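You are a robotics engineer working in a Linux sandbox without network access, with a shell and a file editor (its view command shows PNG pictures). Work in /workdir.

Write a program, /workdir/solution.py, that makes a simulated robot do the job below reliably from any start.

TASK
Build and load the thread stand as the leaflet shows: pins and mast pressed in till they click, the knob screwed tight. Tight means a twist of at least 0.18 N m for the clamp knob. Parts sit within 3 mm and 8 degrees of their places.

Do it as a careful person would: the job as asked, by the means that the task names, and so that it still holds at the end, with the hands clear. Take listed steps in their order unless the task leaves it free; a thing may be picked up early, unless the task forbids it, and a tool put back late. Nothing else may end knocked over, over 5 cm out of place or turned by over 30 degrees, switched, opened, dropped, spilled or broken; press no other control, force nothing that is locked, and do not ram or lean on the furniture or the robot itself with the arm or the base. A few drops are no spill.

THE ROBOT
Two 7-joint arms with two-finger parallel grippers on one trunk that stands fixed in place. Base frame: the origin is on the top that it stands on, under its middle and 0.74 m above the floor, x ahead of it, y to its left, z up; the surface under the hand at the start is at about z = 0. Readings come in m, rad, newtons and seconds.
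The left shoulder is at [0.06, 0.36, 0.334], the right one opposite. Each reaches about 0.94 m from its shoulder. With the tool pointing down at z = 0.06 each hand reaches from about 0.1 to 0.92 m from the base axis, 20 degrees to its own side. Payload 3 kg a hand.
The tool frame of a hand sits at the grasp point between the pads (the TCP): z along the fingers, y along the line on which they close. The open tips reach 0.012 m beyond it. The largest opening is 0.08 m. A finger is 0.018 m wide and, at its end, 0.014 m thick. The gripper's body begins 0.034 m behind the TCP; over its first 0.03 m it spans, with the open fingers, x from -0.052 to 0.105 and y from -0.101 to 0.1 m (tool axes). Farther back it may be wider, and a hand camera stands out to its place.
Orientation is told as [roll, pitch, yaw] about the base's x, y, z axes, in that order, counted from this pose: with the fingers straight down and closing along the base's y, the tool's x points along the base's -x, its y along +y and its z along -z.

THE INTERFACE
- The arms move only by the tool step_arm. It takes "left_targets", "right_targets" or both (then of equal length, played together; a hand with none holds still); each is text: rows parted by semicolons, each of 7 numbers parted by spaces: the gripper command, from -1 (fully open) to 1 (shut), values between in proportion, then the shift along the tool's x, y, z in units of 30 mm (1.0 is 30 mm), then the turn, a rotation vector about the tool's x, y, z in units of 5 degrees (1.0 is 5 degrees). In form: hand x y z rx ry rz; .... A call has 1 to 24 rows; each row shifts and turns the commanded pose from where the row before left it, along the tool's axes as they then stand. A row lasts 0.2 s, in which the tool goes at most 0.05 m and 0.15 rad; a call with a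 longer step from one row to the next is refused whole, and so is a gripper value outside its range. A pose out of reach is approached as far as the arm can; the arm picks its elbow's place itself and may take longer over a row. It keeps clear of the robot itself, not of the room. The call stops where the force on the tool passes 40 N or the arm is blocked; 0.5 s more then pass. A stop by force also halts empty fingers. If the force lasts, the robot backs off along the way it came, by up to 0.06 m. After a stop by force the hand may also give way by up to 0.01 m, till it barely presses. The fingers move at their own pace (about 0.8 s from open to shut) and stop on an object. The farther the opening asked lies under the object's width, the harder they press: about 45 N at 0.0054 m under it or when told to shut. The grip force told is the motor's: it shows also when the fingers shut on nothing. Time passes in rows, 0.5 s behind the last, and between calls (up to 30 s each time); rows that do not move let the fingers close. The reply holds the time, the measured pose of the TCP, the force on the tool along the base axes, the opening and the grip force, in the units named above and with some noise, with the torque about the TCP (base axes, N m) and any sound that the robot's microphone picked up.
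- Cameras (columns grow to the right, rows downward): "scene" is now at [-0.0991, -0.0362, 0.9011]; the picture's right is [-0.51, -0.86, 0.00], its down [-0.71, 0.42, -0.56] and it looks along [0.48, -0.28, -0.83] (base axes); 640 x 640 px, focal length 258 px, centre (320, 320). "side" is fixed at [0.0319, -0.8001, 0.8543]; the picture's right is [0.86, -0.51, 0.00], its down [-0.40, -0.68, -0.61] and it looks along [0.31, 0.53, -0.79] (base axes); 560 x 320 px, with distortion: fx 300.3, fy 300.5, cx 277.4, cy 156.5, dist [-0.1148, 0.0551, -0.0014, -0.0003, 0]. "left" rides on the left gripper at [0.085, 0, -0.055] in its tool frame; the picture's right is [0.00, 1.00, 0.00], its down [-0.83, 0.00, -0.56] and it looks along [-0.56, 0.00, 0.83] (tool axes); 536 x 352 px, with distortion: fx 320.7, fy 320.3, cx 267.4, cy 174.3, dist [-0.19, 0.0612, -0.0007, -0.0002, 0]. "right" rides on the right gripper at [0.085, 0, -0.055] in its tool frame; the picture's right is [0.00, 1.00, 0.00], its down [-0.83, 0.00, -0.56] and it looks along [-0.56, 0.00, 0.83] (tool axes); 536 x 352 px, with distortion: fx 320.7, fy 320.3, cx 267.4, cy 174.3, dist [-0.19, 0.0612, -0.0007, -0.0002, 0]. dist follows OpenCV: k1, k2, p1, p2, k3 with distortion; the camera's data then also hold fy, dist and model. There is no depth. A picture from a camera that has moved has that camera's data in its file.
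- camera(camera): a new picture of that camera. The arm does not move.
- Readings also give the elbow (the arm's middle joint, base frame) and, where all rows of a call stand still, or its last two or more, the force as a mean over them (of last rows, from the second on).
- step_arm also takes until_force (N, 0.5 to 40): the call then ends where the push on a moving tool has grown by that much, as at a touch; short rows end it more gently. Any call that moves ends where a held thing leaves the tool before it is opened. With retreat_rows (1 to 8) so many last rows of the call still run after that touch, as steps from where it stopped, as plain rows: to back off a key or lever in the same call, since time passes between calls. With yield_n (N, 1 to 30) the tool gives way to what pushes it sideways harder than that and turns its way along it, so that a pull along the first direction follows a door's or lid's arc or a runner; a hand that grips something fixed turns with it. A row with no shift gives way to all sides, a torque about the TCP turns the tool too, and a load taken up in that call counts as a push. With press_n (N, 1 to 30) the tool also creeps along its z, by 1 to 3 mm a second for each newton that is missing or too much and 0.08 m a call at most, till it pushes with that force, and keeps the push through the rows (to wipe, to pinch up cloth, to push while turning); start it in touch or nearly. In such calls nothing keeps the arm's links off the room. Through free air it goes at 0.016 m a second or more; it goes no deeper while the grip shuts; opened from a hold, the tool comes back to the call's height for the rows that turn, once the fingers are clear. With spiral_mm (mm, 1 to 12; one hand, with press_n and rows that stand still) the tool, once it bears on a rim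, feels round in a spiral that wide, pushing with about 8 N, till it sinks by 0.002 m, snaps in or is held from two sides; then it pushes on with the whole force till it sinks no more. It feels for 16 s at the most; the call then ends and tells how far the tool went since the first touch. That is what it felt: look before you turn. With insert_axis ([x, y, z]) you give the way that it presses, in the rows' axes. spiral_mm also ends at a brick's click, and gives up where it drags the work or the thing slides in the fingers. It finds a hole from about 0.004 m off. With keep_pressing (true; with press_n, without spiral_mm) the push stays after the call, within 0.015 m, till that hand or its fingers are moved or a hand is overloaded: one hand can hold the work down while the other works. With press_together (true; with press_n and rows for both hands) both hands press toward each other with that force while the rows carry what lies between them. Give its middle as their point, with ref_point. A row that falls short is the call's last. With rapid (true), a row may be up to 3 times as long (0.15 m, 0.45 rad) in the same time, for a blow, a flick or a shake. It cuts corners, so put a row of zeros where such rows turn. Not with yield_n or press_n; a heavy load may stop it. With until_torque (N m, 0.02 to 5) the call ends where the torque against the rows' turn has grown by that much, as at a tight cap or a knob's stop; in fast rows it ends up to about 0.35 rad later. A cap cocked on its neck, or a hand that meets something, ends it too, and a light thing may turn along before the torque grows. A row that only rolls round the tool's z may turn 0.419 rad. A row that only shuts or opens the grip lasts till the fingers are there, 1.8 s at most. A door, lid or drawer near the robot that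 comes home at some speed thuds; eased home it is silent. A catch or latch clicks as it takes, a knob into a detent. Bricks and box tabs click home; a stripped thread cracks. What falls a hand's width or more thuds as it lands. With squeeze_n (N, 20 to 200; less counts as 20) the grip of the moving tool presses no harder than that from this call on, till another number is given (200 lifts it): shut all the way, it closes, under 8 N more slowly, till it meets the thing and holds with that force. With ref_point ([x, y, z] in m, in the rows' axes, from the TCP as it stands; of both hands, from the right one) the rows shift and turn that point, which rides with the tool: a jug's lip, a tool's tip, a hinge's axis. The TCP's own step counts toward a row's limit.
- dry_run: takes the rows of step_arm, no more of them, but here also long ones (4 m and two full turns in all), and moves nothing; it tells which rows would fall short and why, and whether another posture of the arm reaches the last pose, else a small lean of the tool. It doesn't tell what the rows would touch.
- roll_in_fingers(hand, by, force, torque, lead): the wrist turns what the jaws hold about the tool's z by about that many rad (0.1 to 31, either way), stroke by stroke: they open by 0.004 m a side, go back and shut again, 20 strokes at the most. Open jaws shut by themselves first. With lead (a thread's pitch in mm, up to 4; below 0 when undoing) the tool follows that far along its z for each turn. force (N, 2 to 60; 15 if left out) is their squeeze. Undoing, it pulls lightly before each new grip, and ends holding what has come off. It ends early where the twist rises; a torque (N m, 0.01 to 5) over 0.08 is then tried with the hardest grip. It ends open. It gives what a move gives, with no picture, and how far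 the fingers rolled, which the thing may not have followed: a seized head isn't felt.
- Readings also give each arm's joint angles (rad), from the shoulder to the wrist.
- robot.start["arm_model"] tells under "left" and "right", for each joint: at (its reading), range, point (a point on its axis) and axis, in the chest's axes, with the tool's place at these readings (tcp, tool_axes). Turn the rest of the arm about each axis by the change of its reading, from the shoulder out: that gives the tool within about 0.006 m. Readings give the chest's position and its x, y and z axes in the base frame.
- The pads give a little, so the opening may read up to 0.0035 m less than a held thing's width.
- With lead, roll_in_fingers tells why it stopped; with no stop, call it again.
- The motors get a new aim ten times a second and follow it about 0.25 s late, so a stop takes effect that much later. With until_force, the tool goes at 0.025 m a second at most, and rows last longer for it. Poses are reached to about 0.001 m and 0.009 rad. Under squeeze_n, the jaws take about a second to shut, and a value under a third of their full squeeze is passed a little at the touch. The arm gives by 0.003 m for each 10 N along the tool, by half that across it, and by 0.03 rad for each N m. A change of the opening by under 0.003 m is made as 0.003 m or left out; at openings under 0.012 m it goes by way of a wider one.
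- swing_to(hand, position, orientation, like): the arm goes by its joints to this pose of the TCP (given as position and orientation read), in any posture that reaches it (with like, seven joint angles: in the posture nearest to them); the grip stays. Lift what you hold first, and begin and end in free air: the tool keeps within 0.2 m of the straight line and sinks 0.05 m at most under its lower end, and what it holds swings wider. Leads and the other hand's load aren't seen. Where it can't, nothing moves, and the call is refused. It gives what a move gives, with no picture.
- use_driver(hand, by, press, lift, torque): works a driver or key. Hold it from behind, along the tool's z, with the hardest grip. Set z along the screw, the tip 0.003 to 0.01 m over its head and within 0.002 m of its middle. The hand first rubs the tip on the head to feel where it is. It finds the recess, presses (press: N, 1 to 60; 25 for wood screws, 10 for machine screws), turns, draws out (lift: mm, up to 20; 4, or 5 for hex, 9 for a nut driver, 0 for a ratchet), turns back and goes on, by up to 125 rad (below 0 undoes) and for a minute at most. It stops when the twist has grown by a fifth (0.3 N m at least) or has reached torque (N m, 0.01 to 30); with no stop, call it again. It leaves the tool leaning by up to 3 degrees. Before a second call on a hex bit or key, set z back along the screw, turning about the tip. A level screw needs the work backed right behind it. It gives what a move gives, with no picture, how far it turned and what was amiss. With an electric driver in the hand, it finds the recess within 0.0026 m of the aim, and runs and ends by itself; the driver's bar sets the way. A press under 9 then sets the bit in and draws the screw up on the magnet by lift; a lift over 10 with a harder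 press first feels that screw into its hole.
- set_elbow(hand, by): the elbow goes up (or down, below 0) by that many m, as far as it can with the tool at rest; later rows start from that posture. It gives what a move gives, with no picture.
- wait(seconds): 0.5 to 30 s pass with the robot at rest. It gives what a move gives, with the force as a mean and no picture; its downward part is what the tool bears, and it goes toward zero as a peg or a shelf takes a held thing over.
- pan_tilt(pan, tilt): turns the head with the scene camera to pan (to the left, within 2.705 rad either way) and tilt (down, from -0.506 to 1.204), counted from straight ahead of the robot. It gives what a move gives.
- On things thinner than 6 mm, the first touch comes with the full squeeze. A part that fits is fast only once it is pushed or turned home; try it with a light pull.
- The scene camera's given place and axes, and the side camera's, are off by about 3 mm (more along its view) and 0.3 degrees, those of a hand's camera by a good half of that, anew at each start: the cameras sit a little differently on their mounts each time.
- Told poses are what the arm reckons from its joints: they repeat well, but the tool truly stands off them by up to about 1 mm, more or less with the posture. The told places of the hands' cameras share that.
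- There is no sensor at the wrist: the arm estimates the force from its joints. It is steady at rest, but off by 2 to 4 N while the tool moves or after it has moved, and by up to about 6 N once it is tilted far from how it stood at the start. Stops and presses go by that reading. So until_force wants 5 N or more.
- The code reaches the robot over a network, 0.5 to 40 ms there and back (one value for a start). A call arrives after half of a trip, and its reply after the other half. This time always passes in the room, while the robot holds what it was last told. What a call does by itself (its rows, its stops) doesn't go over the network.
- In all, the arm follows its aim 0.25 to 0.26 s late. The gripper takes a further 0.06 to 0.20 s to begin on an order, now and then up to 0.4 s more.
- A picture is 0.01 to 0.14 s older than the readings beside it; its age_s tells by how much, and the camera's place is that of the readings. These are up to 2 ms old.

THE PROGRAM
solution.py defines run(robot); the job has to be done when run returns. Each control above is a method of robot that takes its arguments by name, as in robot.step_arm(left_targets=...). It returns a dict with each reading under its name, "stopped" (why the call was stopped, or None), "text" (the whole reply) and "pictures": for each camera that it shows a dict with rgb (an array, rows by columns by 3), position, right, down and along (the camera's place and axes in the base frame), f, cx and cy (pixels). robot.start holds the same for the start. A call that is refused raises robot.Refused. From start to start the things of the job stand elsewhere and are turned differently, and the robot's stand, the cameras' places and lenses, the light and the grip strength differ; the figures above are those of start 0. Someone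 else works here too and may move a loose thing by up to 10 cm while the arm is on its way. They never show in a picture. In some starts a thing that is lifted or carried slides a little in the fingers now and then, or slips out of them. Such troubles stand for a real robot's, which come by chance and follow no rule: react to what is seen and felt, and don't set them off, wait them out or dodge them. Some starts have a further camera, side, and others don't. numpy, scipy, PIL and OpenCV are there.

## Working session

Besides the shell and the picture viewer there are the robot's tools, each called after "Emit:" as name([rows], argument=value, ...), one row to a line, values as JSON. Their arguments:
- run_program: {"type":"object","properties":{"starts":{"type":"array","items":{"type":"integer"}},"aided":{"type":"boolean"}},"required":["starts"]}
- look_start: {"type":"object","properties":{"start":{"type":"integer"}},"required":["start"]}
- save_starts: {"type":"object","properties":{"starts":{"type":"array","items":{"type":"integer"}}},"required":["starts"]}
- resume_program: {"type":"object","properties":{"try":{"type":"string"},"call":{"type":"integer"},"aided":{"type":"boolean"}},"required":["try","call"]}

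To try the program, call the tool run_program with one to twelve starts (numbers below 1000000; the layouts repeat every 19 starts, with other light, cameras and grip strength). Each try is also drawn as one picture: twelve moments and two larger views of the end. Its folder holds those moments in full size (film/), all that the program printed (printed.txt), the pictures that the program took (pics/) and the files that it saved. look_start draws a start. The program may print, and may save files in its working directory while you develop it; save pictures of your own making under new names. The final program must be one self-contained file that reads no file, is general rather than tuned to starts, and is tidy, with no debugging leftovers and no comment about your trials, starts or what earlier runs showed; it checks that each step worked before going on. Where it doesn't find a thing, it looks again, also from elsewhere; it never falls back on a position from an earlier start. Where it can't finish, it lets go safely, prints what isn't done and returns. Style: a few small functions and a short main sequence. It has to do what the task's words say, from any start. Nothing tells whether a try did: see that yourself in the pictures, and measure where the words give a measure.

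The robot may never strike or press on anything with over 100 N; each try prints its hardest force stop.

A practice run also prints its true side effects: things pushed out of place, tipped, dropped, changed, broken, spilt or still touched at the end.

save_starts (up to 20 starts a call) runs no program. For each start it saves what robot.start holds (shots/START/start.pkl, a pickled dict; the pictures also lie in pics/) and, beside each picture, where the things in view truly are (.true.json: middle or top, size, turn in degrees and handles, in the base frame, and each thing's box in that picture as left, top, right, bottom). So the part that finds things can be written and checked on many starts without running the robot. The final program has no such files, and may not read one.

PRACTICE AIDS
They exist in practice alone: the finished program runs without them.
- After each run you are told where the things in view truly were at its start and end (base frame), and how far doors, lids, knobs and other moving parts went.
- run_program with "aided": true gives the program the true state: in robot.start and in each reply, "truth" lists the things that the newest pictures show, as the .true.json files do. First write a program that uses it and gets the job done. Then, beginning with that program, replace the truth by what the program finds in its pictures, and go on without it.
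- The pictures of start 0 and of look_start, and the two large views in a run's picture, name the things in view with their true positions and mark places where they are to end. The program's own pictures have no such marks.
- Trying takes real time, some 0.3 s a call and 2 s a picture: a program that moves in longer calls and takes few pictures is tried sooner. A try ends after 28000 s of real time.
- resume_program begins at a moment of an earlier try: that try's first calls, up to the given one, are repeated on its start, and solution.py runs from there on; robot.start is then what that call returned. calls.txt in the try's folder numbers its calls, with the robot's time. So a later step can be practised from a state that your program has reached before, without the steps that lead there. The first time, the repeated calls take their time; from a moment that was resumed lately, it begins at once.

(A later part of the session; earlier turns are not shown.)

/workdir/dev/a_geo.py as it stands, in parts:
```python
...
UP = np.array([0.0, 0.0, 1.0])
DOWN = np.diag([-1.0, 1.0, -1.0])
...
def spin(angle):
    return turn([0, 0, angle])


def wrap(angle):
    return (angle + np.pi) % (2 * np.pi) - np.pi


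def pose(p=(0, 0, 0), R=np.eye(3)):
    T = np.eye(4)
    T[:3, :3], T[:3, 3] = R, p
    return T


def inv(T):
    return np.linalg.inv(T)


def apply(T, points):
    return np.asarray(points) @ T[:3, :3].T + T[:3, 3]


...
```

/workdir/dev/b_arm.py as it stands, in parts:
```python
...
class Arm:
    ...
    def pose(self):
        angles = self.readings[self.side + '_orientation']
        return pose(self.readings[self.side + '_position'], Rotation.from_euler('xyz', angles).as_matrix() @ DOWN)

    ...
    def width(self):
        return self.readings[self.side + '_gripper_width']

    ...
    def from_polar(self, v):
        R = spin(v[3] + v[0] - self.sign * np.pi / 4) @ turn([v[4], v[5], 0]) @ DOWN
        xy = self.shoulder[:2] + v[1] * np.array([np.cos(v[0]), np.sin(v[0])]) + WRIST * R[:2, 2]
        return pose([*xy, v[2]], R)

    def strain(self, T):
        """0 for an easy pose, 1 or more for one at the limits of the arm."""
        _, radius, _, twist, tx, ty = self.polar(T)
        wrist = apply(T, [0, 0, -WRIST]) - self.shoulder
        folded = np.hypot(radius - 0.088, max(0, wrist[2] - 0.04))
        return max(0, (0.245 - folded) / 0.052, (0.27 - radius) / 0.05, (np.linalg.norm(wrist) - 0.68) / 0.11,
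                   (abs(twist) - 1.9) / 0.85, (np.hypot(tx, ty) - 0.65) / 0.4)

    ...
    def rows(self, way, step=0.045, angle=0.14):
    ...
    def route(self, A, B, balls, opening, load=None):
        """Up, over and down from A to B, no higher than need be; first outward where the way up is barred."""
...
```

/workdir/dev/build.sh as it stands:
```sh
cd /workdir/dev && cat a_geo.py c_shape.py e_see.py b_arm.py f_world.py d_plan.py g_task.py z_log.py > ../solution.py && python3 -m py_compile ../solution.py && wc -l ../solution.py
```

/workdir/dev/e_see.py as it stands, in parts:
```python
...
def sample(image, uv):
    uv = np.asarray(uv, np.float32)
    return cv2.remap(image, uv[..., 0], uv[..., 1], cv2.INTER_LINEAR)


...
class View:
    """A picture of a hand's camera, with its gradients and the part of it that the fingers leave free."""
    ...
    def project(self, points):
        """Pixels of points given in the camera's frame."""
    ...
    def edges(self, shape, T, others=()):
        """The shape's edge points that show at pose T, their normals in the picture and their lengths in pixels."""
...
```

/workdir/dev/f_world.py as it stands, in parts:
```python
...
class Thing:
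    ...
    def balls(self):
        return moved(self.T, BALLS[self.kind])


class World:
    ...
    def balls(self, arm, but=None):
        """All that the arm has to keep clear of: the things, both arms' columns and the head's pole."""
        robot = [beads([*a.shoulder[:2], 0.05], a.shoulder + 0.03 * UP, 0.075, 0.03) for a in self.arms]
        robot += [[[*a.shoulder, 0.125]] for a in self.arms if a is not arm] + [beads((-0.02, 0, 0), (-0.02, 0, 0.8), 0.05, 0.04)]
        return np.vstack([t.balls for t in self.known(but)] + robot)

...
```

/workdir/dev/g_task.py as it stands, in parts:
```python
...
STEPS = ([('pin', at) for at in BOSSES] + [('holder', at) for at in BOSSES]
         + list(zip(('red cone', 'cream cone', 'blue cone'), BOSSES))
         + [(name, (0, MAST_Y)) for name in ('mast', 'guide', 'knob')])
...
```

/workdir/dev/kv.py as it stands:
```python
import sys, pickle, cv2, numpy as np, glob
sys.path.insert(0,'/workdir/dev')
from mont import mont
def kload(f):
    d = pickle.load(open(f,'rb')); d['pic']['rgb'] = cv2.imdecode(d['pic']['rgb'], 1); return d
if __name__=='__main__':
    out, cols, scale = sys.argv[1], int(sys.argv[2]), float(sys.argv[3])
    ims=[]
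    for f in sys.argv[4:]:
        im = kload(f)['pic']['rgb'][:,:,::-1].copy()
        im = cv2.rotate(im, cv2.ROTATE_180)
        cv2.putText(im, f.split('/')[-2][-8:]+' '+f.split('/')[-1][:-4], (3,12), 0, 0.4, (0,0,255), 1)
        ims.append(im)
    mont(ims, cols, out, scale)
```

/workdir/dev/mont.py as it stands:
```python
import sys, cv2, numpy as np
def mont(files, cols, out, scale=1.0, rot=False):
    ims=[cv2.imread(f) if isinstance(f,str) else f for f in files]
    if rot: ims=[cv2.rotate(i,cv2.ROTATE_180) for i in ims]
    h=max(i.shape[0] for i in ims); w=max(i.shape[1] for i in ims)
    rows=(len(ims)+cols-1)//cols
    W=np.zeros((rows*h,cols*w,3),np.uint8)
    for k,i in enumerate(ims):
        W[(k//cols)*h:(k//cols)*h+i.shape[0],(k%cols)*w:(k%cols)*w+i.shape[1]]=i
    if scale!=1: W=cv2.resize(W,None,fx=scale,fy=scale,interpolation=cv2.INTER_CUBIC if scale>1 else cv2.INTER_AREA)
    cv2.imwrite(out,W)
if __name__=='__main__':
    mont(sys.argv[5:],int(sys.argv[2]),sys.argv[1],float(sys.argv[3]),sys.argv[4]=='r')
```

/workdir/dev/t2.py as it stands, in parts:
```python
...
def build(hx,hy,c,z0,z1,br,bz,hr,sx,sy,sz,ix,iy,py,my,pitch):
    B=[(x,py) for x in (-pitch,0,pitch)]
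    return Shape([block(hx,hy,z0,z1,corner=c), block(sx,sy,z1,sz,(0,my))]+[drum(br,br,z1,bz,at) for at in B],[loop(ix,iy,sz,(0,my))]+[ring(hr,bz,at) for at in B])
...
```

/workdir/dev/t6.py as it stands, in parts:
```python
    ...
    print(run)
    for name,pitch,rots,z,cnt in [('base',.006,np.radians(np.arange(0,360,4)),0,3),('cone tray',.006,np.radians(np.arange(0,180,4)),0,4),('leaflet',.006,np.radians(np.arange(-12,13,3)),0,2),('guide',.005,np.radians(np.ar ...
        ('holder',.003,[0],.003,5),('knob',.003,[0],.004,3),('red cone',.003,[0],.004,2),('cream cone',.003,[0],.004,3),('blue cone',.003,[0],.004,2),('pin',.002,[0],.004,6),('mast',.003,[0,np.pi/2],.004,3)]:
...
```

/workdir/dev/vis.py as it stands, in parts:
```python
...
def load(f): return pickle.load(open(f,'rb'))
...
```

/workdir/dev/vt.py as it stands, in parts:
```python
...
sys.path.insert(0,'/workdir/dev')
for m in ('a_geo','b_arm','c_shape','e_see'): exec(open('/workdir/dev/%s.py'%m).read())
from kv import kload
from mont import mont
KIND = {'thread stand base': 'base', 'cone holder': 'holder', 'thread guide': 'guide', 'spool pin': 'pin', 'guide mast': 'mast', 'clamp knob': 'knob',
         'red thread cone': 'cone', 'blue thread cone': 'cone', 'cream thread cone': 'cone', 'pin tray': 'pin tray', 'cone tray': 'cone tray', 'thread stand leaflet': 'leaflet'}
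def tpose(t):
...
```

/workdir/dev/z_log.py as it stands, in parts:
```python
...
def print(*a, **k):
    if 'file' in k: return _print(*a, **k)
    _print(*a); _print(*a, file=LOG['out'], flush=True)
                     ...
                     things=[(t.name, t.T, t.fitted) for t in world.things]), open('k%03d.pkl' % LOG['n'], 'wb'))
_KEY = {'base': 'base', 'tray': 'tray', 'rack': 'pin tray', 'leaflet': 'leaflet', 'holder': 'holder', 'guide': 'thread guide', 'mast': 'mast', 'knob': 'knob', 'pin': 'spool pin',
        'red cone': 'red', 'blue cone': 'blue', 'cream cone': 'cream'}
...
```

```bash
cd /workdir; awk '$1>=433 && $1<=460' runs/013_start100/calls_full.txt | cut -c1-420; echo; awk '$1>=646 && $1<=700' runs/013_start100/calls_full.txt | cut -c1-330; echo;  awk '$1>=728 && $1<=792' runs/013_start100/calls_full.txt | cut -c1-520
```

```text
434.2 step_arm left {} [0.2414, 0.0055, 0.1623] [0.0, -0.005, -1.86] [-1.7, -1.1, -0.2] 0.072 0.0 [0.002, -0.278, 1.173, 2.71, 0.475, 0.59, -1.105] [0.0038, 0.284, 0.647] []
441.5 step_arm left {} [0.4503, 0.589, 0.3611] [0.002, -0.004, 0.283] [0.8, -0.3, 0.1] 0.072 0.0 [-0.845, -0.325, 0.291, 2.33, 0.101, 1.122, -0.328] [0.0599, 0.3249, 0.6589] []
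444.5 step_arm left {} [0.1892, 0.8219, 0.3614] [-0.002, 0.0, 1.3] [0.4, 0.3, 0.5] 0.072 0.0 [-1.25, -0.225, -0.045, 2.244, -0.009, 1.122, 0.009] [0.059, 0.37, 0.6601] []
450.7 step_arm right {} [0.672, -0.1986, 0.3593] [-0.003, -0.237, 0.892] [2.2, 0.4, -1.5] 0.0715 0.0 [0.18, 0.14, 0.047, 1.876, 0.169, 0.942, -0.752] [0.183, -0.3339, 0.636] []
456.0 step_arm right {} [0.2427, 0.3192, 0.3597] [-0.001, -0.394, 2.339] [0.3, 1.3, -1.0] 0.0715 0.1 [0.761, 0.422, 0.569, 1.571, 0.143, 1.019, -1.134] [0.1689, -0.195, 0.594] []
456.7 step_arm right {} [0.2425, 0.3196, 0.3155] [-0.001, -0.396, 2.339] [1.1, 2.0, -2.8] 0.0715 0.1 [0.761, 0.457, 0.567, 1.639, 0.136, 0.923, -1.154] [0.1759, -0.1889, 0.5869] []
458.4 step_arm right {'until_force': 15} [0.2428, 0.3193, 0.3457] [-0.001, -0.394, 2.339] [-1.4, -0.3, -3.2] 0.0715 0.1 [0.757, 0.433, 0.572, 1.593, 0.14, 0.988, -1.14] [0.1709, -0.1929, 0.5919] []

646.4 step_arm right {} [0.3871, -0.4811, 0.3379] [0.0, 0.597, -0.003] [0.1, 0.3, -3.1] 0.0796 0.0 [-0.07, -0.237, -0.183, 2.281, -0.173, 1.679, -0.197] [0.063, -0.3749, 0.6603] []
670.8 step_arm right {} [0.406, 0.1962, 0.3771] [-0.003, -0.208, 1.934] [0.6, 0.4, -1.4] 0.0715 0.1 [0.564, 0.255, 0.459, 1.686, 0.058, 1.1, -0.955] [0.169, -0.2479, 0.6209] []
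674.8 step_arm right {} [0.2324, 0.3238, 0.1413] [-0.003, -0.389, 2.355] [0.0, 0.6, -1.4] 0.0715 0.0 [0.412, 1.026, 1.033, 1.695, -0.712, 0.735, -0.745] [0.2988, -0.1779, 0.4619] []
675.8 step_arm right {} [0.2314, 0.3282, 0.1112] [-0.002, -0.387, 2.353] [1.1, 0.3, -1.3] 0.0715 0.0 [0.452, 1.072, 0.986, 1.665, -0.733, 0.7, -0.747] [0.2991, -0.167, 0.445] []
676.9 wait right {'seconds': 0.5} [0.2314, 0.328, 0.1112] [-0.003, -0.387, 2.353] [1.2, 0.2, -1.5] 0.0715 0.0 [0.452, 1.07, 0.984, 1.667, -0.733, 0.698, -0.747] [0.299, -0.1671, 0.446] []
677.6 step_arm right {} [0.2305, 0.3288, 0.111] [0.002, -0.384, 2.358] [1.0, 0.4, -2.3] 0.0715 0.1 [0.457, 1.073, 0.986, 1.658, -0.73, 0.71, -0.752] [0.298, -0.1662, 0.4451] []
679.5 step_arm right {'until_force': 10} [0.231, 0.329, 0.0806] [0.002, -0.384, 2.358] [-0.1, 1.3, -2.1] 0.0715 0.0 [0.485, 1.115, 0.942, 1.641, -0.75, 0.672, -0.757] [0.299, -0.159, 0.4288] []
681.7 step_arm right {'squeeze_n': 20} [0.2309, 0.3289, 0.0806] [0.0, -0.384, 2.358] [-0.4, 1.0, -2.1] 0.0437 18.4 [0.485, 1.115, 0.942, 1.641, -0.75, 0.672, -0.757] [0.299, -0.159, 0.4288] []
683.0 step_arm right {} [0.2306, 0.3294, 0.1209] [0.0, -0.384, 2.358] [0.4, 0.6, -3.7] 0.0437 18.4 [0.456, 1.054, 0.991, 1.662, -0.71, 0.719, -0.757] [0.2971, -0.1681, 0.4509] []
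687.1 step_arm right {} [0.2402, -0.0807, 0.1996] [0.0, -0.396, 2.592] [-1.8, 0.0, -3.1] 0.0437 18.3 [-1.192, 1.009, 1.815, 2.829, -0.747, 0.925, -1.201] [0.229, -0.5691, 0.5189] []
688.0 step_arm right {} [0.2395, -0.081, 0.1905] [0.0, -0.396, 2.583] [-0.7, 0.6, -3.1] 0.0437 18.4 [-1.185, 0.993, 1.787, 2.84, -0.766, 0.894, -1.194] [0.231, -0.566, 0.5211] []
689.0 wait right {'seconds': 0.5} [0.2396, -0.081, 0.1908] [0.0, -0.396, 2.583] [-0.7, 0.6, -3.2] 0.0437 18.2 [-1.185, 0.995, 1.787, 2.84, -0.766, 0.894, -1.194] [0.231, -0.566, 0.5211] []
689.8 step_arm right {} [0.2384, -0.0808, 0.1897] [0.004, -0.402, 2.576] [-0.9, 0.6, -2.6] 0.0437 18.0 [-1.183, 0.993, 1.782, 2.841, -0.764, 0.888, -1.19] [0.231, -0.566, 0.5211] []
694.1 step_arm right {'until_force': 6} [0.2376, -0.0808, 0.1062] [0.0, -0.4, 2.576] [-0.3, 1.2, -2.5] 0.0437 18.5 [-0.948, 0.85, 1.408, 2.834, -0.955, 0.614, -1.176] [0.27, -0.5121, 0.5331] ["stopped in row 19 (right hand): the force on the tool changed by as much as was asked; the commanded pose now lies on the row's line, as 
695.3 step_arm right {} [0.2376, -0.0807, 0.1062] [0.0, -0.402, 2.576] [-0.4, 0.5, -3.5] 0.0715 0.0 [-0.948, 0.85, 1.408, 2.834, -0.955, 0.614, -1.176] [0.27, -0.5121, 0.5331] []
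696.6 step_arm right {} [0.2373, -0.0804, 0.1666] [0.0, -0.4, 2.576] [-0.8, 1.3, -3.8] 0.0715 0.0 [-1.138, 0.946, 1.693, 2.85, -0.815, 0.81, -1.192] [0.2391, -0.553, 0.5269] []

729.7 step_arm left {} [0.3045, 0.0028, 0.2479] [0.002, -0.005, -1.618] [0.3, -0.4, 0.2] 0.0099 38.4 [-1.346, 0.33, 2.313, 2.552, -0.325, 0.84, -0.405] [0.13, 0.3951, 0.651] []
730.6 step_arm left {} [0.3053, 0.0037, 0.2397] [0.001, -0.003, -1.602] [-0.3, 0.2, 1.4] 0.0099 38.2 [-1.34, 0.311, 2.3, 2.56, -0.318, 0.813, -0.396] [0.1299, 0.389, 0.6519] []
731.6 wait left {'seconds': 0.5} [0.3053, 0.0037, 0.24] [0.001, -0.003, -1.602] [-0.4, 0.2, 1.3] 0.0099 37.9 [-1.34, 0.312, 2.3, 2.56, -0.318, 0.815, -0.398] [0.1299, 0.389, 0.6519] []
732.4 step_arm left {} [0.3052, 0.0038, 0.2419] [0.001, -0.003, -1.602] [-0.4, 0.5, 0.2] 0.0099 38.3 [-1.342, 0.316, 2.302, 2.559, -0.319, 0.82, -0.396] [0.1301, 0.3908, 0.651] []
733.8 step_arm left {'until_force': 6} [0.305, 0.0033, 0.2283] [0.001, -0.003, -1.602] [-0.6, -0.7, 2.6] 0.0099 37.6 [-1.318, 0.284, 2.272, 2.571, -0.309, 0.777, -0.405] [0.1299, 0.381, 0.6522] ["stopped in row 5 (left hand): the force on the tool changed by as much as was asked; the commanded pose now lies on the row's line, as far along as the tool got"]
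750.9 step_arm left {'press_n': 8, 'insert_axis': [np.float64(0.002999995500002025), np.float64(-0.0009999953333374664), np.float64(0.9999950000056669)], 'spiral_mm': 3} [0.3085, 0.0034, 0.2284] [-0.008, -0.005, -1.623] [-4.2, 0.8, 8.3] 0.0099 37.6 [-1.227, 0.309, 2.173, 2.56, -0.346, 0.792, -0.408] [0.1411, 0.3859, 0.6489] ['the left tool went since the first touch: [0.0031, 0.0005, -0.0002]']
751.9 step_arm left {'until_force': 6} [0.3083, 0.0035, 0.2284] [-0.009, -0.001, -1.609] [-2.3, -0.4, 1.1] 0.0099 38.4 [-1.225, 0.309, 2.171, 2.559, -0.347, 0.796, -0.391] [0.142, 0.386, 0.649] ["stopped in row 2 (left hand): the force on the tool changed by as much as was asked; the commanded pose now lies on the row's line, as far along as the tool got"]
769.0 step_arm left {'press_n': 8, 'insert_axis': [np.float64(0.0009999998333333404), np.float64(0.008999874000553198), np.float64(0.9999590002936658)], 'spiral_mm': 6} [0.3096, 0.0094, 0.2274] [-0.009, -0.016, -1.602] [-3.0, -1.0, 7.3] 0.0099 38.0 [-1.204, 0.353, 2.133, 2.576, -0.4, 0.791, -0.358] [0.1491, 0.3979, 0.646] ['the left tool went since the first touch: [0.0009, 0.0062, -0.0009]']
769.9 step_arm left {'until_force': 6} [0.3093, 0.0106, 0.2274] [-0.005, -0.009, -1.602] [-1.9, -0.3, 0.5] 0.0099 38.2 [-1.204, 0.354, 2.135, 2.576, -0.408, 0.799, -0.351] [0.15, 0.3988, 0.6458] ["stopped in row 2 (left hand): the force on the tool changed by as much as was asked; the commanded pose now lies on the row's line, as far along as the tool got"]
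771.4 step_arm left {'press_n': 13, 'insert_axis': [np.float64(0.008999878500492074), np.float64(0.004999776668903323), np.float64(0.9999470008056615)]} [0.3093, 0.0098, 0.2273] [-0.005, -0.003, -1.604] [-2.7, 1.5, 11.2] 0.0099 38.1 [-1.197, 0.349, 2.129, 2.571, -0.405, 0.803, -0.353] [0.1499, 0.3968, 0.6459] []
772.9 step_arm left {'press_n': 18, 'insert_axis': [np.float64(0.0029999955000020243), np.float64(0.004999956666803333), np.float64(0.9999830000856663)]} [0.31, 0.0096, 0.2274] [-0.007, -0.003, -1.604] [-3.3, 2.5, 16.7] 0.0099 37.9 [-1.194, 0.347, 2.124, 2.569, -0.403, 0.805, -0.356] [0.1501, 0.3959, 0.646] []
774.5 step_arm left {'press_n': 24, 'insert_axis': [np.float64(0.0029999955000020243), np.float64(0.006999911333754265), np.float64(0.9999710002136657)]} [0.3101, 0.0092, 0.2274] [-0.005, -0.002, -1.604] [-3.1, 2.5, 21.9] 0.0099 38.2 [-1.192, 0.347, 2.124, 2.567, -0.405, 0.805, -0.354] [0.1501, 0.3959, 0.646] []
776.0 step_arm left {'press_n': 30, 'insert_axis': [np.float64(0.0019999986666669333), np.float64(0.004999969166737709), np.float64(0.9999855000517083)]} [0.3109, 0.0086, 0.2276] [-0.005, 0.0, -1.602] [-2.9, 4.2, 27.7] 0.0099 37.8 [-1.187, 0.342, 2.119, 2.564, -0.401, 0.808, -0.356] [0.15, 0.394, 0.6461] []
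777.1 step_arm left {} [0.3098, 0.0108, 0.2464] [0.002, -0.002, -1.604] [-1.1, 0.5, -1.3] 0.0099 37.7 [-1.216, 0.405, 2.164, 2.553, -0.442, 0.871, -0.321] [0.1528, 0.413, 0.643] []
780.1 step_arm left {} [0.4187, -0.204, 0.2344] [0.009, -0.003, -1.564] [-1.9, 0.6, -0.3] 0.0099 37.9 [-1.4, -0.654, 2.241, 1.67, 0.562, 1.089, -0.887] [0.084, 0.1189, 0.554] []
782.2 step_arm left {'until_force': 6} [0.4187, -0.2043, 0.2114] [0.009, -0.005, -1.562] [-1.2, 1.7, 4.6] 0.0099 38.6 [-1.408, -0.686, 2.258, 1.686, 0.595, 1.052, -0.904] [0.084, 0.112, 0.545] ["stopped in row 8 (left hand): the force on the tool changed by as much as was asked; the commanded pose now lies on the row's line, as far along as the tool got"]
783.8 step_arm left {} [0.4185, -0.2042, 0.2119] [0.009, -0.005, -1.562] [-0.9, 1.1, 3.1] 0.0299 0.2 [-1.407, -0.684, 2.257, 1.688, 0.593, 1.052, -0.904] [0.084, 0.113, 0.5459] []
785.5 step_arm left {'until_force': 15} [0.4177, -0.2041, 0.2412] [0.009, -0.005, -1.562] [0.2, 0.4, -1.9] 0.0299 0.1 [-1.386, -0.651, 2.224, 1.669, 0.565, 1.101, -0.887] [0.082, 0.1209, 0.5551] []
789.5 step_arm left {} [0.3764, 0.0509, 0.286] [0.0, 0.6, -0.002] [-0.2, -1.7, -0.3] 0.0796 0.0 [-1.093, -0.384, 1.609, 2.107, 0.606, 1.644, 0.255] [0.0772, 0.215, 0.626] []
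790.7 step_arm left {} [0.2991, 0.0111, 0.2859] [0.0, 0.6, -0.004] [0.7, -0.8, -0.5] 0.0796 0.0 [-0.705, -0.44, 1.381, 2.224, 0.717, 1.627, 0.342] [0.0209, 0.2199, 0.6269] []
791.7 step_arm left {} [0.3729, -0.0355, 0.286] [0.004, 0.603, -0.003] [-2.2, -0.7, -0.6] 0.0796 0.0 [-1.276, -0.506, 1.855, 1.906, 0.744, 1.71, 0.339] [0.0851, 0.1708, 0.5991] []
```

```bash
cd /workdir; head -3 runs/013_start100/calls.txt | cut -c1-300; grep -n " 45[0-9]\.[0-9]" runs/013_start100/calls.txt | cut -c1-1500 | head; ls runs/013_start100 | grep -v pkl
```

```text
1 0.9 s step_arm
2 1.9 s step_arm
3 7.4 s step_arm
249:249 450.7 s step_arm
250:250 456.0 s step_arm
251:251 456.7 s step_arm
252:252 458.4 s step_arm
calls.txt
calls_full.txt
film
film.png
log.txt
pics
printed.txt
solution.py
```

```bash
cd /workdir; cat > dev/off.py <<'E'
"""offline harness: loads the dev modules, rebuilds a World from a run's pkl"""
import sys, glob, pickle, time, os
import numpy as np, cv2
sys.path.insert(0,'/workdir/dev')
for m in open('/workdir/dev/build.sh').read().split():
    if m.endswith('.py') and 'z_log' not in m and 'solution' not in m: exec(open('/workdir/dev/'+os.path.basename(m)).read())
from kv import kload
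from mont import mont
def note(*a): pass
def log_call(*a): pass
def keep(*a): pass
def report(*a): pass
class FakeRobot:
    class Refused(Exception): pass
    def __init__(s, n=0): s.start = pickle.load(open('/workdir/shots/%d/start.pkl' % n, 'rb'))
def set_pose(arm, T, width=0.08):
    arm.readings[arm.side+'_position'] = T[:3,3].copy(); arm.readings[arm.side+'_orientation'] = Rotation.from_matrix(T[:3,:3]@DOWN).as_euler('xyz')
    arm.readings[arm.side+'_gripper_width'] = width; arm.command = arm.pose
def world_at(f, n=0):
    w = World(FakeRobot(n)); d = kload(f)
    for t,(name,T,fitted) in zip(w.things, d['things']): t.T, t.fitted = T, fitted
    return w
def getview(f, w):
    d = kload(f); a = w.arms[d['side']=='right']; set_pose(a, d['tool'], d['width'])
    v = View(d['pic'], a); v.d = d; v.f = f
    v.truth = [(KIND[t['name']], tpose(t), t) for t in d['truth'] or [] if t['name'] in KIND]
    return v
KIND = {'thread stand base': 'base', 'cone holder': 'holder', 'thread guide': 'guide', 'spool pin': 'pin', 'guide mast': 'mast', 'clamp knob': 'knob',
         'red thread cone': 'red cone', 'blue thread cone': 'blue cone', 'cream thread cone': 'cream cone', 'pin tray': 'rack', 'cone tray': 'tray', 'thread stand leaflet': 'leaflet'}
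def tpose(t):
    k = KIND[t['name']].split()[-1]; c, a = np.array(t['centre']), np.radians(t['yaw'])
    if k == 'guide': return pose(c - 0.006 * UP + spin(a) @ [0, 0.030, 0], spin(a))
    if k in ('tray','rack'): return pose([c[0], c[1], 0], spin(wrap(2*(a + np.pi / 2))/2))
    if k == 'leaflet': return pose([c[0] - 0.0965, c[1], 0], spin(a + np.pi / 2))
    return pose(c - {'base':.019,'pin':.046,'holder':.015,'cone':.048,'mast':.111,'knob':.009}[k] * UP, spin(a))
def overlay(v, items, z=3, crop=None, gamma=0.6, rot=True):
    im = (255*(v.picture['rgb'][:,:,::-1]/255.)**gamma).astype(np.uint8)
    im = cv2.resize(im, None, fx=z, fy=z, interpolation=cv2.INTER_CUBIC)
    allp=[]
    for shape, T, *c in items:
        p, n, l = v.edges(shape, T)
        if not len(p): continue
        uv = v.project(apply(inv(v.pose) @ T, p)); ok = sample(v.free, uv[None])[0] > .99
        for q in (uv[ok] + .5) * z - .5:
            im[int(round(q[1])), int(round(q[0]))] = c[0] if c else (0,0,255); allp.append(q)
            if z<=2: im[int(round(q[1]))+1, int(round(q[0]))] = c[0] if c else (0,0,255)
    if crop and allp:
        allp=np.array(allp); c=((allp.min(0)+allp.max(0))/2).astype(int); w,h=crop
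        x0=int(np.clip(c[0]-w//2,0,im.shape[1]-w)); y0=int(np.clip(c[1]-h//2,0,im.shape[0]-h)); im=im[y0:y0+h,x0:x0+w]
    return cv2.rotate(im, cv2.ROTATE_180) if rot else im
E
cat dev/build.sh
cat > /tmp/t.py <<'E'
exec(open('/workdir/dev/off.py').read())
w = world_at('runs/013_start100/k046.pkl', 100%19)
arm = w.arms[1]; rest = arm.from_polar([-1.3, 0.48, 0.36, -np.pi / 4, 0, 0]); set_pose(arm, rest)
B = arm.from_polar([1.22, 0.67, 0.14, 0.35, -0.0, -0.4]); print(B[:3,3])
way = arm.route(arm.command, B, w.balls(arm), 0.072)
for T in way: print(T[:3,3].round(3), '%.2f'%arm.strain(T))
print(len(arm.rows(way)))
E
python3 /tmp/t.py
```

```text
cd /workdir/dev && cat a_geo.py c_shape.py e_see.py b_arm.py f_world.py d_plan.py g_task.py z_log.py > ../solution.py && python3 -m py_compile ../solution.py && wc -l ../solution.py
[0.23256304 0.32706827 0.14      ]
[ 0.188 -0.823  0.38 ] 0.00
[ 0.251 -0.815  0.38 ] 0.00
[ 0.314 -0.799  0.38 ] 0.00
[ 0.377 -0.774  0.38 ] 0.00
[ 0.437 -0.739  0.38 ] 0.00
[ 0.493 -0.695  0.38 ] 0.00
[ 0.544 -0.643  0.38 ] 0.00
[ 0.589 -0.582  0.38 ] 0.00
[ 0.626 -0.515  0.38 ] 0.00
[ 0.653 -0.441  0.38 ] 0.00
[ 0.671 -0.362  0.38 ] 0.00
[ 0.677 -0.28   0.38 ] 0.00
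[ 0.672 -0.196  0.38 ] 0.00
[ 0.655 -0.112  0.38 ] 0.00
[ 0.626 -0.03   0.38 ] 0.00
[0.585 0.048 0.38 ] 0.00
[0.533 0.121 0.38 ] 0.00
[0.471 0.187 0.38 ] 0.06
[0.399 0.244 0.38 ] 0.13
[0.319 0.291 0.38 ] 0.21
[0.233 0.327 0.38 ] 0.29
[0.233 0.327 0.14 ] 0.00
51
```

```bash
cd /workdir; for r in runs/0*; do if [ -f $r/calls_full.txt ]; then echo "== $r $(grep -c . $r/calls_full.txt)"; grep -B2 "held thing left" $r/calls_full.txt | cut -c1-170; fi; done; cut -c1-170 runs/013_start105/log.txt | grep -v "  see" | head -70
```

```text
== runs/011_start1 261
== runs/012_start100 257
111.2 step_arm left {} [0.2304, -0.2049, 0.1208] [-0.004, 0.204, -0.524] [-1.0, -0.7, -1.2] 0.0099 37.8 [1.211, 0.489, 0.038, 1.941, 0.155, 0.869, 0.613] [0.135, 0.152, 0
None camera left {'camera': 'left'} None None None None None None None []
114.2 step_arm left {} [0.2408, -0.0068, 0.1403] [-0.007, 0.199, -1.777] [-0.9, -0.1, -0.2] 0.0 29.6 [1.047, 0.026, 0.094, 2.583, -0.176, 0.705, -0.49] [0.0991, 0.278, 0.
== runs/012_start101 269
239.2 step_arm left {} [0.2301, 0.1963, 0.0263] [0.0, 0.4, -1.163] [0.2, 1.5, -0.3] 0.046 0.1 [0.656, 0.175, 0.105, 2.923, -0.401, 0.449, -0.002] [0.162, 0.2699, 0.6311] 
240.9 step_arm left {'squeeze_n': 200} [0.2301, 0.1963, 0.0262] [0.0, 0.4, -1.163] [0.3, 1.4, -0.3] 0.029 42.2 [0.656, 0.175, 0.105, 2.923, -0.401, 0.449, -0.002] [0.162,
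242.1 step_arm left {} [0.2303, 0.1958, 0.0671] [0.0, 0.398, -1.163] [-0.7, -0.1, -2.8] 0.0 32.4 [0.649, -0.023, 0.164, 2.964, -0.236, 0.588, -0.129] [0.1109, 0.3041, 0.6
== runs/012_start102 258
82.7 step_arm right {} [0.2898, -0.1555, 0.1206] [0.005, 0.199, 0.787] [0.3, 2.3, -2.2] 0.0099 29.5 [-0.553, -0.881, 1.517, 2.791, 1.073, 1.082, -0.813] [-0.102, -0.1629,
None camera right {'camera': 'right'} None None None None None None None []
87.4 step_arm right {} [0.2485, 0.1466, 0.1942] [0.003, 0.197, 1.623] [-0.3, 1.6, 1.4] 0.0 23.5 [0.279, 0.45, 1.018, 2.065, -0.503, 1.087, -0.044] [0.211, -0.244, 0.6002]
== runs/012_start103 218
105.4 step_arm left {} [0.2302, -0.2053, 0.0809] [0.002, 0.199, -0.524] [-0.2, 2.6, -1.3] 0.032 0.2 [1.054, 0.576, 0.204, 1.937, 0.024, 0.791, 0.695] [0.1641, 0.143, 0.55
106.5 step_arm left {'squeeze_n': 200} [0.2301, -0.2052, 0.0808] [0.002, 0.199, -0.524] [-0.1, 2.4, -0.9] 0.0099 35.2 [1.054, 0.576, 0.204, 1.937, 0.023, 0.791, 0.695] [0
107.7 step_arm left {} [0.2294, -0.2054, 0.1207] [0.003, 0.199, -0.524] [-0.6, 3.6, -2.4] 0.0 27.8 [1.045, 0.499, 0.216, 1.943, 0.033, 0.862, 0.696] [0.156, 0.159, 0.5731
== runs/012_start104 248
77.5 step_arm right {} [0.2942, -0.4841, 0.0798] [0.0, 0.206, -0.382] [0.2, 0.0, 1.8] 0.0317 0.0 [-0.312, -0.089, -0.19, 3.002, -0.099, 0.433, -0.023] [0.1049, -0.3908, 0
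78.4 step_arm right {'squeeze_n': 200} [0.2942, -0.484, 0.0797] [0.0, 0.206, -0.382] [0.5, -0.1, 2.0] 0.0101 42.2 [-0.312, -0.089, -0.19, 3.002, -0.099, 0.433, -0.023] [0
79.5 step_arm right {} [0.2937, -0.4842, 0.1199] [-0.002, 0.206, -0.382] [0.1, -1.6, 1.5] 0.0 32.4 [-0.33, -0.281, -0.182, 3.011, -0.131, 0.616, -0.003] [0.0458, -0.371, 
== runs/012_start105 261
== runs/013_start100 616
210.2 step_arm left {'squeeze_n': 200} [0.3505, -0.2033, 0.0776] [0.003, 0.4, -2.098] [-1.2, -0.4, 1.3] 0.0099 38.1 [0.548, 0.942, 0.801, 1.593, -0.979, 1.319, -0.398] [0
211.6 step_arm left {} [0.3501, -0.2028, 0.1183] [0.002, 0.4, -2.098] [-0.3, 0.0, -1.0] 0.0099 0.0 [0.511, 0.885, 0.857, 1.607, -0.951, 1.374, -0.417] [0.2729, 0.1689, 0.
212.3 step_arm left {} [0.3507, -0.2027, 0.1315] [0.004, 0.4, -2.096] [-0.9, 0.8, -0.8] 0.0 29.3 [0.504, 0.864, 0.867, 1.607, -0.935, 1.388, -0.428] [0.2699, 0.1719, 0.49
== runs/013_start105 334
[  71] mount right 0.7274 [-0.0011, -0.0016, 0.0]
[  99] mount left 0.7131 [0.0002, -0.003, -0.0029]
[  99] == pin left cost 2.117 direct [0.53, 0.33, 0.08, -1.84, 0.01, -0.19] [-1.17, 0.34, 0.09, 1.81, 0.0, -0.2]
pin: the pin is no longer where it was
[ 138] RETRY
[ 192] == pin left cost 0.0143 direct [-1.21, 0.66, 0.08, -0.36, -0.0, 0.0] [-1.07, 0.36, 0.09, -0.12, 0.0, 0.0]
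[ 217] down [-0.0001, -0.0003, 0.0077]
[ 223] step_arm ['the left tool went since the first touch: [0.0019, 0.0015, -0.0042]', 'heard: snap', 'stopped in row 5 (left hand): it sank and bears again, or is held 
[ 224] spiral [0.0018, 0.0009, 0.0008]
[ 226] == pin left cost 0.4726 direct [-1.2, 0.68, 0.08, 1.72, -0.0, 0.4] [-1.23, 0.51, 0.09, 0.56, -0.0, 0.4]
[ 244] down [0.0005, 0.0001, 0.0104]
[ 249] step_arm ['the left tool went since the first touch: [0.0004, 0.0, -0.0044]', 'heard: snap', 'stopped in row 5 (left hand): it sank and bears again, or is held fro
[ 250] spiral [0.0013, 0.0, 0.0008]
[ 252] == pin left cost 0.4975 direct [-1.18, 0.6, 0.08, -1.97, -0.01, 0.4] [-1.22, 0.58, 0.09, 1.08, -0.0, 0.4]
[ 280] down [0.0006, 0.0001, 0.0073]
[ 285] step_arm ['the left tool went since the first touch: [0.0006, -0.0002, -0.004]', 'heard: snap', 'stopped in row 5 (left hand): it sank and bears again, or is held 
[ 286] spiral [0.001, -0.0004, 0.0011]
[ 300] == holder right cost 0.0014 direct [0.82, 0.49, 0.02, -0.04, -0.0, 0.0] [1.16, 0.44, 0.07, 0.01, 0.0, 0.0]
[ 327] down [-0.0003, 0.0003, 0.0006]
[ 329] == holder right cost 0.4978 direct [1.12, 0.61, 0.02, -0.33, 0.0, -0.0] [1.1, 0.36, 0.07, 0.08, 0.0, 0.0]
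[ 349] down [0.0, 0.0004, -0.0005]
[ 361] == holder left cost 1.5217 direct [-0.85, 0.33, 0.02, 0.59, -0.0, 0.4] [-1.22, 0.59, 0.07, 1.09, 0.0, 0.4]
[ 389] down [0.0001, 0.0007, 0.0006]
holder: the holder is not where it was put
[ 391] RETRY
[ 414] == red cone right cost 0.0092 direct [1.18, 0.69, 0.08, 0.13, -0.0, 0.0] [1.16, 0.44, 0.1, 0.01, 0.0, 0.0]
[ 437] down [0.0006, -0.0001, 0.0031]
[ 449] == cream cone left cost 0.0007 direct [-0.24, 0.36, 0.08, -0.02, 0.01, -0.0] [-1.19, 0.43, 0.1, 0.0, 0.0, 0.0]
[ 478] down [0.0005, -0.0008, 0.0015]
[ 489] == blue cone right cost 0.6521 direct [1.24, 0.65, 0.08, 0.59, -0.01, -0.2] [0.96, 0.32, 0.1, 2.05, -0.0, -0.2]
[ 518] down [0.0001, 0.0003, 0.0032]
[ 520] == mast right cost 0.024 direct [0.28, 0.37, 0.19, 0.5, -0.0, -0.0] [0.94, 0.38, 0.2, -0.3, 0.0, 0.0]
[ 540] down [0.0006, 0.0007, 0.0021]
[ 542] step_arm ['heard: snap', 'stops so far: 1, the hardest at 48 N', 'stopped in row 3 (right hand): the force on the tool passed its limit at 48 N (the readings are f
mast: it does not sit right
[ 545] RETRY
[ 576] == guide right cost 2.1302 direct [0.01, 0.36, 0.03, -0.8, -0.01, 0.55] [1.07, 0.5, 0.23, -0.42, 0.0, 0.55]
[ 602] down [0.0006, 0.0, 0.0095]
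[ 604] == knob right cost 1.4898 direct [0.04, 0.37, 0.02, -1.35, 0.0, 0.0] [0.94, 0.38, 0.24, -0.03, 0.0, 0.0]
[ 628] down [0.0001, 0.0, 0.0009]
[ 679] roll -0.0017 None
[ 721] roll -0.0041 None
[ 772] roll -0.0077 None
[ 801] roll -0.0081 the twist at the wrist rose to the torque asked for
fitted 12 real 979 pics 67
```

```bash
cd /workdir; awk '$1>=519 && $1<=548' runs/013_start105/calls_full.txt | sed 's/np.float64//g' | cut -c1-620 | grep -v camera; grep -n "stops so far" runs/01*/calls_full.txt | sed 's/np.float64//g' | cut -c1-100; grep -n "mast" runs/013_start105/log.txt | cut -c1-160 | tail -12
```

```text
519.3 step_arm right {} [0.2107, -0.1249, 0.1039] [0.002, -0.199, -2.491] [1.3, 0.6, 1.5] 0.072 0.0 [-1.005, 0.574, 1.698, 2.916, -0.866, 0.749, -2.239] [0.2161, -0.4529, 0.6048] []
520.4 step_arm right {} [0.2111, -0.1256, 0.1641] [-0.002, -0.204, -2.49] [0.7, -0.8, -0.3] 0.072 0.0 [-1.21, 0.796, 1.974, 2.906, -0.784, 1.026, -2.251] [0.203, -0.5231, 0.5781] []
525.9 step_arm right {} [0.4202, -0.2562, 0.2545] [0.005, -0.002, 1.574] [0.7, 0.0, -0.8] 0.039 0.0 [-1.97, 0.651, 2.236, 2.686, -0.602, 0.99, -0.833] [0.0612, -0.5242, 0.6161] []
527.3 step_arm right {} [0.4208, -0.2566, 0.2239] [0.007, -0.009, 1.601] [0.1, -2.7, 2.0] 0.039 0.0 [-1.939, 0.585, 2.161, 2.717, -0.62, 0.883, -0.864] [0.075, -0.511, 0.623] []
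528.3 wait right {'seconds': 0.5} [0.4212, -0.2571, 0.224] [0.007, -0.009, 1.601] [-0.3, -2.2, 1.7] 0.039 0.1 [-1.939, 0.585, 2.161, 2.717, -0.62, 0.885, -0.864] [0.0749, -0.5121, 0.6229] []
529.0 step_arm right {} [0.42, -0.2571, 0.2252] [0.007, -0.009, 1.601] [1.7, -1.4, 0.5] 0.039 0.0 [-1.943, 0.592, 2.166, 2.719, -0.621, 0.888, -0.862] [0.074, -0.513, 0.622] []
530.9 step_arm right {'until_force': 10} [0.4196, -0.2567, 0.1948] [0.007, -0.009, 1.601] [1.1, -0.8, -1.7] 0.039 0.1 [-1.892, 0.513, 2.08, 2.745, -0.641, 0.778, -0.86] [0.0901, -0.497, 0.6292] []
532.0 step_arm right {'squeeze_n': 200} [0.4202, -0.2568, 0.1949] [0.005, -0.011, 1.599] [1.7, -2.6, 0.4] 0.0099 41.5 [-1.89, 0.513, 2.079, 2.745, -0.641, 0.777, -0.862] [0.091, -0.497, 0.6292] []
533.5 step_arm right {} [0.4204, -0.257, 0.235] [0.007, -0.009, 1.599] [1.5, -2.5, -2.1] 0.0099 40.9 [-1.948, 0.618, 2.183, 2.707, -0.62, 0.927, -0.859] [0.0701, -0.5189, 0.619] []
536.2 step_arm right {} [0.2844, -0.0488, 0.2506] [0.0, 0.002, 1.431] [2.6, -2.5, -1.2] 0.0099 41.2 [-1.546, 0.478, 2.475, 2.688, -0.379, 0.88, -0.195] [0.113, -0.4461, 0.644] []
537.0 step_arm right {} [0.2853, -0.0478, 0.242] [0.001, 0.002, 1.431] [1.8, -1.8, -0.6] 0.0099 41.1 [-1.536, 0.456, 2.459, 2.693, -0.379, 0.85, -0.199] [0.115, -0.44, 0.646] []
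539.5 step_arm right {'until_force': 6} [0.2857, -0.0469, 0.204] [0.001, 0.002, 1.431] [0.7, 0.3, 0.7] 0.0099 40.9 [-1.487, 0.358, 2.386, 2.728, -0.374, 0.717, -0.213] [0.121, -0.4091, 0.6511] ["stopped in row 9 (right hand): the force on the tool changed by as much as was asked; the commanded pose now lies on the row's line, as far along as the tool got"]
541.0 step_arm right {'press_n': 13, 'insert_axis': [(-0.0019999986666669337), (-0.0009999978333343417), (0.9999975000017085)]} [0.2859, -0.0468, 0.2038] [0.003, 0.002, 1.431] [-0.7, -1.7, 11.0] 0.0099 40.3 [-1.484, 0.356, 2.381, 2.726, -0.372, 0.717, -0.213] [0.121, -0.4091, 0.6511] []
542.0 step_arm right {'press_n': 18, 'insert_axis': [(-0.0019999986666669337), (-0.002999989500013025), (0.9999935000130418)]} [0.2849, -0.0486, 0.2021] [0.0, 0.003, 1.433] [1.4, -3.8, -3.4] 0.0099 40.9 [-1.485, 0.36, 2.381, 2.735, -0.382, 0.714, -0.209] [0.1211, -0.41, 0.651] ['heard: snap', 'stops so far: 1, the hardest at 48 N', 'stopped in row 3 (right hand): the force on the tool passed its limit at 48 N (the readings are from after the stop); the commanded pose is now the measured one']
543.6 step_arm right {} [0.285, -0.0487, 0.202] [0.0, 0.003, 1.433] [2.2, -1.3, -0.5] 0.04 0.0 [-1.485, 0.36, 2.381, 2.735, -0.382, 0.714, -0.209] [0.1211, -0.41, 0.651] ['stops so far: 1, the hardest at 48 N']
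544.8 step_arm right {} [0.2854, -0.0481, 0.2629] [0.0, 0.003, 1.433] [0.9, -0.8, -1.0] 0.04 0.0 [-1.52, 0.51, 2.459, 2.667, -0.396, 0.927, -0.182] [0.1171, -0.4549, 0.6408] ['stops so far: 1, the hardest at 48 N']
546.8 step_arm right {'until_force': 15} [0.285, -0.048, 0.293] [0.0, 0.003, 1.433] [1.0, -1.7, -1.3] 0.04 0.0 [-1.515, 0.565, 2.484, 2.621, -0.394, 1.025, -0.171] [0.1169, -0.4711, 0.636] ['stops so far: 1, the hardest at 48 N']
runs/013_start105/calls_full.txt:273:542.0 step_arm right {'press_n': 18, 'insert_axis': [(-0.001999
runs/013_start105/calls_full.txt:274:543.6 step_arm right {} [0.285, -0.0487, 0.202] [0.0, 0.003, 1.
runs/013_start105/calls_full.txt:275:544.8 step_arm right {} [0.2854, -0.0481, 0.2629] [0.0, 0.003, 
runs/013_start105/calls_full.txt:277:546.8 step_arm right {'until_force': 15} [0.285, -0.048, 0.293]
runs/013_start105/calls_full.txt:278:552.2 step_arm right {} [0.3733, -0.6955, 0.3619] [0.003, -0.00
runs/013_start105/calls_full.txt:279:554.0 step_arm right {} [0.1877, -0.8218, 0.3628] [0.002, -0.00
runs/013_start105/calls_full.txt:280:559.5 step_arm left {} [0.4749, 0.1637, 0.3642] [-0.002, 0.478,
runs/013_start105/calls_full.txt:281:561.6 step_arm left {} [0.3507, -0.0075, 0.2907] [-0.005, 0.597
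runs/013_start105/calls_full.txt:283:562.8 step_arm left {} [0.2746, -0.0465, 0.2906] [-0.005, 0.593
runs/013_start105/calls_full.txt:285:563.9 step_arm left {} [0.3484, -0.0933, 0.2909] [-0.003, 0.595
runs/013_start105/calls_full.txt:287:573.1 step_arm left {} [0.4566, 0.6351, 0.363] [-0.003, 0.187, 
runs/013_start105/calls_full.txt:288:575.6 step_arm left {} [0.1896, 0.8219, 0.3624] [0.0, 0.002, 1.
runs/013_start105/calls_full.txt:289:580.9 step_arm right {} [0.3108, -0.3594, 0.0878] [-0.012, 0.55
runs/013_start105/calls_full.txt:291:581.9 step_arm right {} [0.3111, -0.3598, 0.0571] [0.009, 0.551
runs/013_start105/calls_full.txt:292:582.9 wait right {'seconds': 0.5} [0.3109, -0.3599, 0.0571] [0.
runs/013_start105/calls_full.txt:293:583.6 step_arm right {} [0.3108, -0.3589, 0.0573] [0.019, 0.55,
runs/013_start105/calls_full.txt:294:584.6 wait right {'seconds': 0.5} [0.3108, -0.3589, 0.0573] [0.
runs/013_start105/calls_full.txt:295:585.3 step_arm right {} [0.3108, -0.3579, 0.0561] [0.019, 0.559
runs/013_start105/calls_full.txt:296:586.4 wait right {'seconds': 0.5} [0.3106, -0.3579, 0.0561] [0.
runs/013_start105/calls_full.txt:297:587.1 step_arm right {} [0.3106, -0.3596, 0.057] [0.019, 0.55, 
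runs/013_start105/calls_full.txt:298:589.0 step_arm right {'until_force': 10} [0.31, -0.3596, 0.0274
runs/013_start105/calls_full.txt:299:590.3 step_arm right {'squeeze_n': 200} [0.3111, -0.3598, 0.027
runs/013_start105/calls_full.txt:300:591.6 step_arm right {} [0.3103, -0.3593, 0.0666] [0.016, 0.55,
runs/013_start105/calls_full.txt:301:595.7 step_arm right {} [0.284, -0.0288, 0.2713] [-0.002, 0.546
runs/013_start105/calls_full.txt:303:596.5 step_arm right {} [0.2546, -0.0251, 0.272] [-0.003, 0.548
runs/013_start105/calls_full.txt:305:597.7 step_arm right {} [0.2854, -0.0296, 0.2655] [0.002, 0.539
runs/013_start105/calls_full.txt:306:598.7 wait right {'seconds': 0.5} [0.2853, -0.0295, 0.2653] [0.
runs/013_start105/calls_full.txt:307:599.4 step_arm right {} [0.2875, -0.028, 0.264] [0.014, 0.541, 
runs/013_start105/calls_full.txt:308:601.5 step_arm right {'until_force': 6} [0.288, -0.0281, 0.2375
runs/013_start105/calls_full.txt:309:602.6 step_arm right {} [0.288, -0.0281, 0.2375] [0.014, 0.541,
runs/013_start105/calls_full.txt:310:603.9 step_arm right {} [0.2874, -0.0281, 0.2981] [0.014, 0.539
runs/013_start105/calls_full.txt:312:609.9 step_arm right {} [0.4299, -0.3461, 0.0784] [-0.004, -0.0
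runs/013_start105/calls_full.txt:314:610.9 step_arm right {} [0.4298, -0.3448, 0.0482] [-0.004, -0.0
runs/013_start105/calls_full.txt:315:611.9 wait right {'seconds': 0.5} [0.4297, -0.3451, 0.0484] [-0
runs/013_start105/calls_full.txt:316:612.6 step_arm right {} [0.4293, -0.3453, 0.0463] [0.004, 0.0, 
runs/013_start105/calls_full.txt:317:614.8 step_arm right {'until_force': 10} [0.43, -0.3454, 0.0164
runs/013_start105/calls_full.txt:318:616.6 step_arm right {'squeeze_n': 200} [0.43, -0.3454, 0.0165]
runs/013_start105/calls_full.txt:319:618.0 step_arm right {} [0.4301, -0.3454, 0.0573] [0.004, 0.0, 
runs/013_start105/calls_full.txt:320:623.5 step_arm right {} [0.2851, -0.0497, 0.27] [0.005, 0.0, 1.
runs/013_start105/calls_full.txt:322:624.3 step_arm right {} [0.2855, -0.0489, 0.2624] [0.0, -0.002,
runs/013_start105/calls_full.txt:323:625.3 wait right {'seconds': 0.5} [0.2855, -0.0489, 0.2624] [0.
runs/013_start105/calls_full.txt:324:626.1 step_arm right {} [0.2856, -0.0484, 0.2618] [0.0, -0.002,
runs/013_start105/calls_full.txt:325:627.7 step_arm right {'until_force': 6} [0.2854, -0.0484, 0.244
runs/013_start105/calls_full.txt:326:678.7 roll_in_fingers right {'hand': 'right', 'by': 12, 'lead':
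runs/013_start105/calls_full.txt:327:721.4 roll_in_fingers right {'hand': 'right', 'by': 12, 'lead':
runs/013_start105/calls_full.txt:328:771.6 roll_in_fingers right {'hand': 'right', 'by': 12, 'lead':
runs/013_start105/calls_full.txt:329:800.6 roll_in_fingers right {'hand': 'right', 'by': 12, 'lead':
runs/013_start105/calls_full.txt:330:801.5 step_arm right {} [0.2853, -0.0486, 0.2366] [0.0, -0.002,
runs/013_start105/calls_full.txt:331:802.6 step_arm right {} [0.2848, -0.0492, 0.2965] [0.0, -0.002,
runs/013_start105/calls_full.txt:333:808.1 step_arm right {} [0.3316, -0.7398, 0.3598] [0.002, 0.004
runs/013_start105/calls_full.txt:334:809.6 step_arm right {} [0.191, -0.8228, 0.3601] [0.005, -0.002
16:[  99]   see k014 mast 0.41 ['0.37'] [0.3306, 0.3483, 0.0] yaw 90.5 tilt 1.6 err [-92.5, 604.2, -4.0]
39:[ 172]   see k024 mast 0.41 ['0.23'] [0.4193, -0.2555, 0.003] yaw 90.0 tilt 0.1 err [-0.8, -0.7, -1.0]
99:[ 520] == mast right cost 0.024 direct [0.28, 0.37, 0.19, 0.5, -0.0, -0.0] [0.94, 0.38, 0.2, -0.3, 0.0, 0.0]
100:[ 526]   see k055 mast 0.55  [0.4196, -0.2548, 0.003] yaw 91.7 tilt 0.7 err [-0.0, -1.1, -1.0]
104:[ 545]   see k057 mast 0.55  [0.2842, -0.0578, 0.0109] yaw 82.6 tilt 1.7 err [-0.4, -5.5, -1.1]
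105:mast: it does not sit right
108:[ 564]   see k060 mast 0.49 ['0.48'] [0.2838, -0.0491, 0.01] yaw -97.7 tilt 0.1 err [-1.4, -0.2, -2.0]
111:[ 596]   see k063 mast 0.43  [0.2874, -0.0495, 0.01] yaw -96.9 tilt 0.8 err [0.9, -1.1, -2.0]
```

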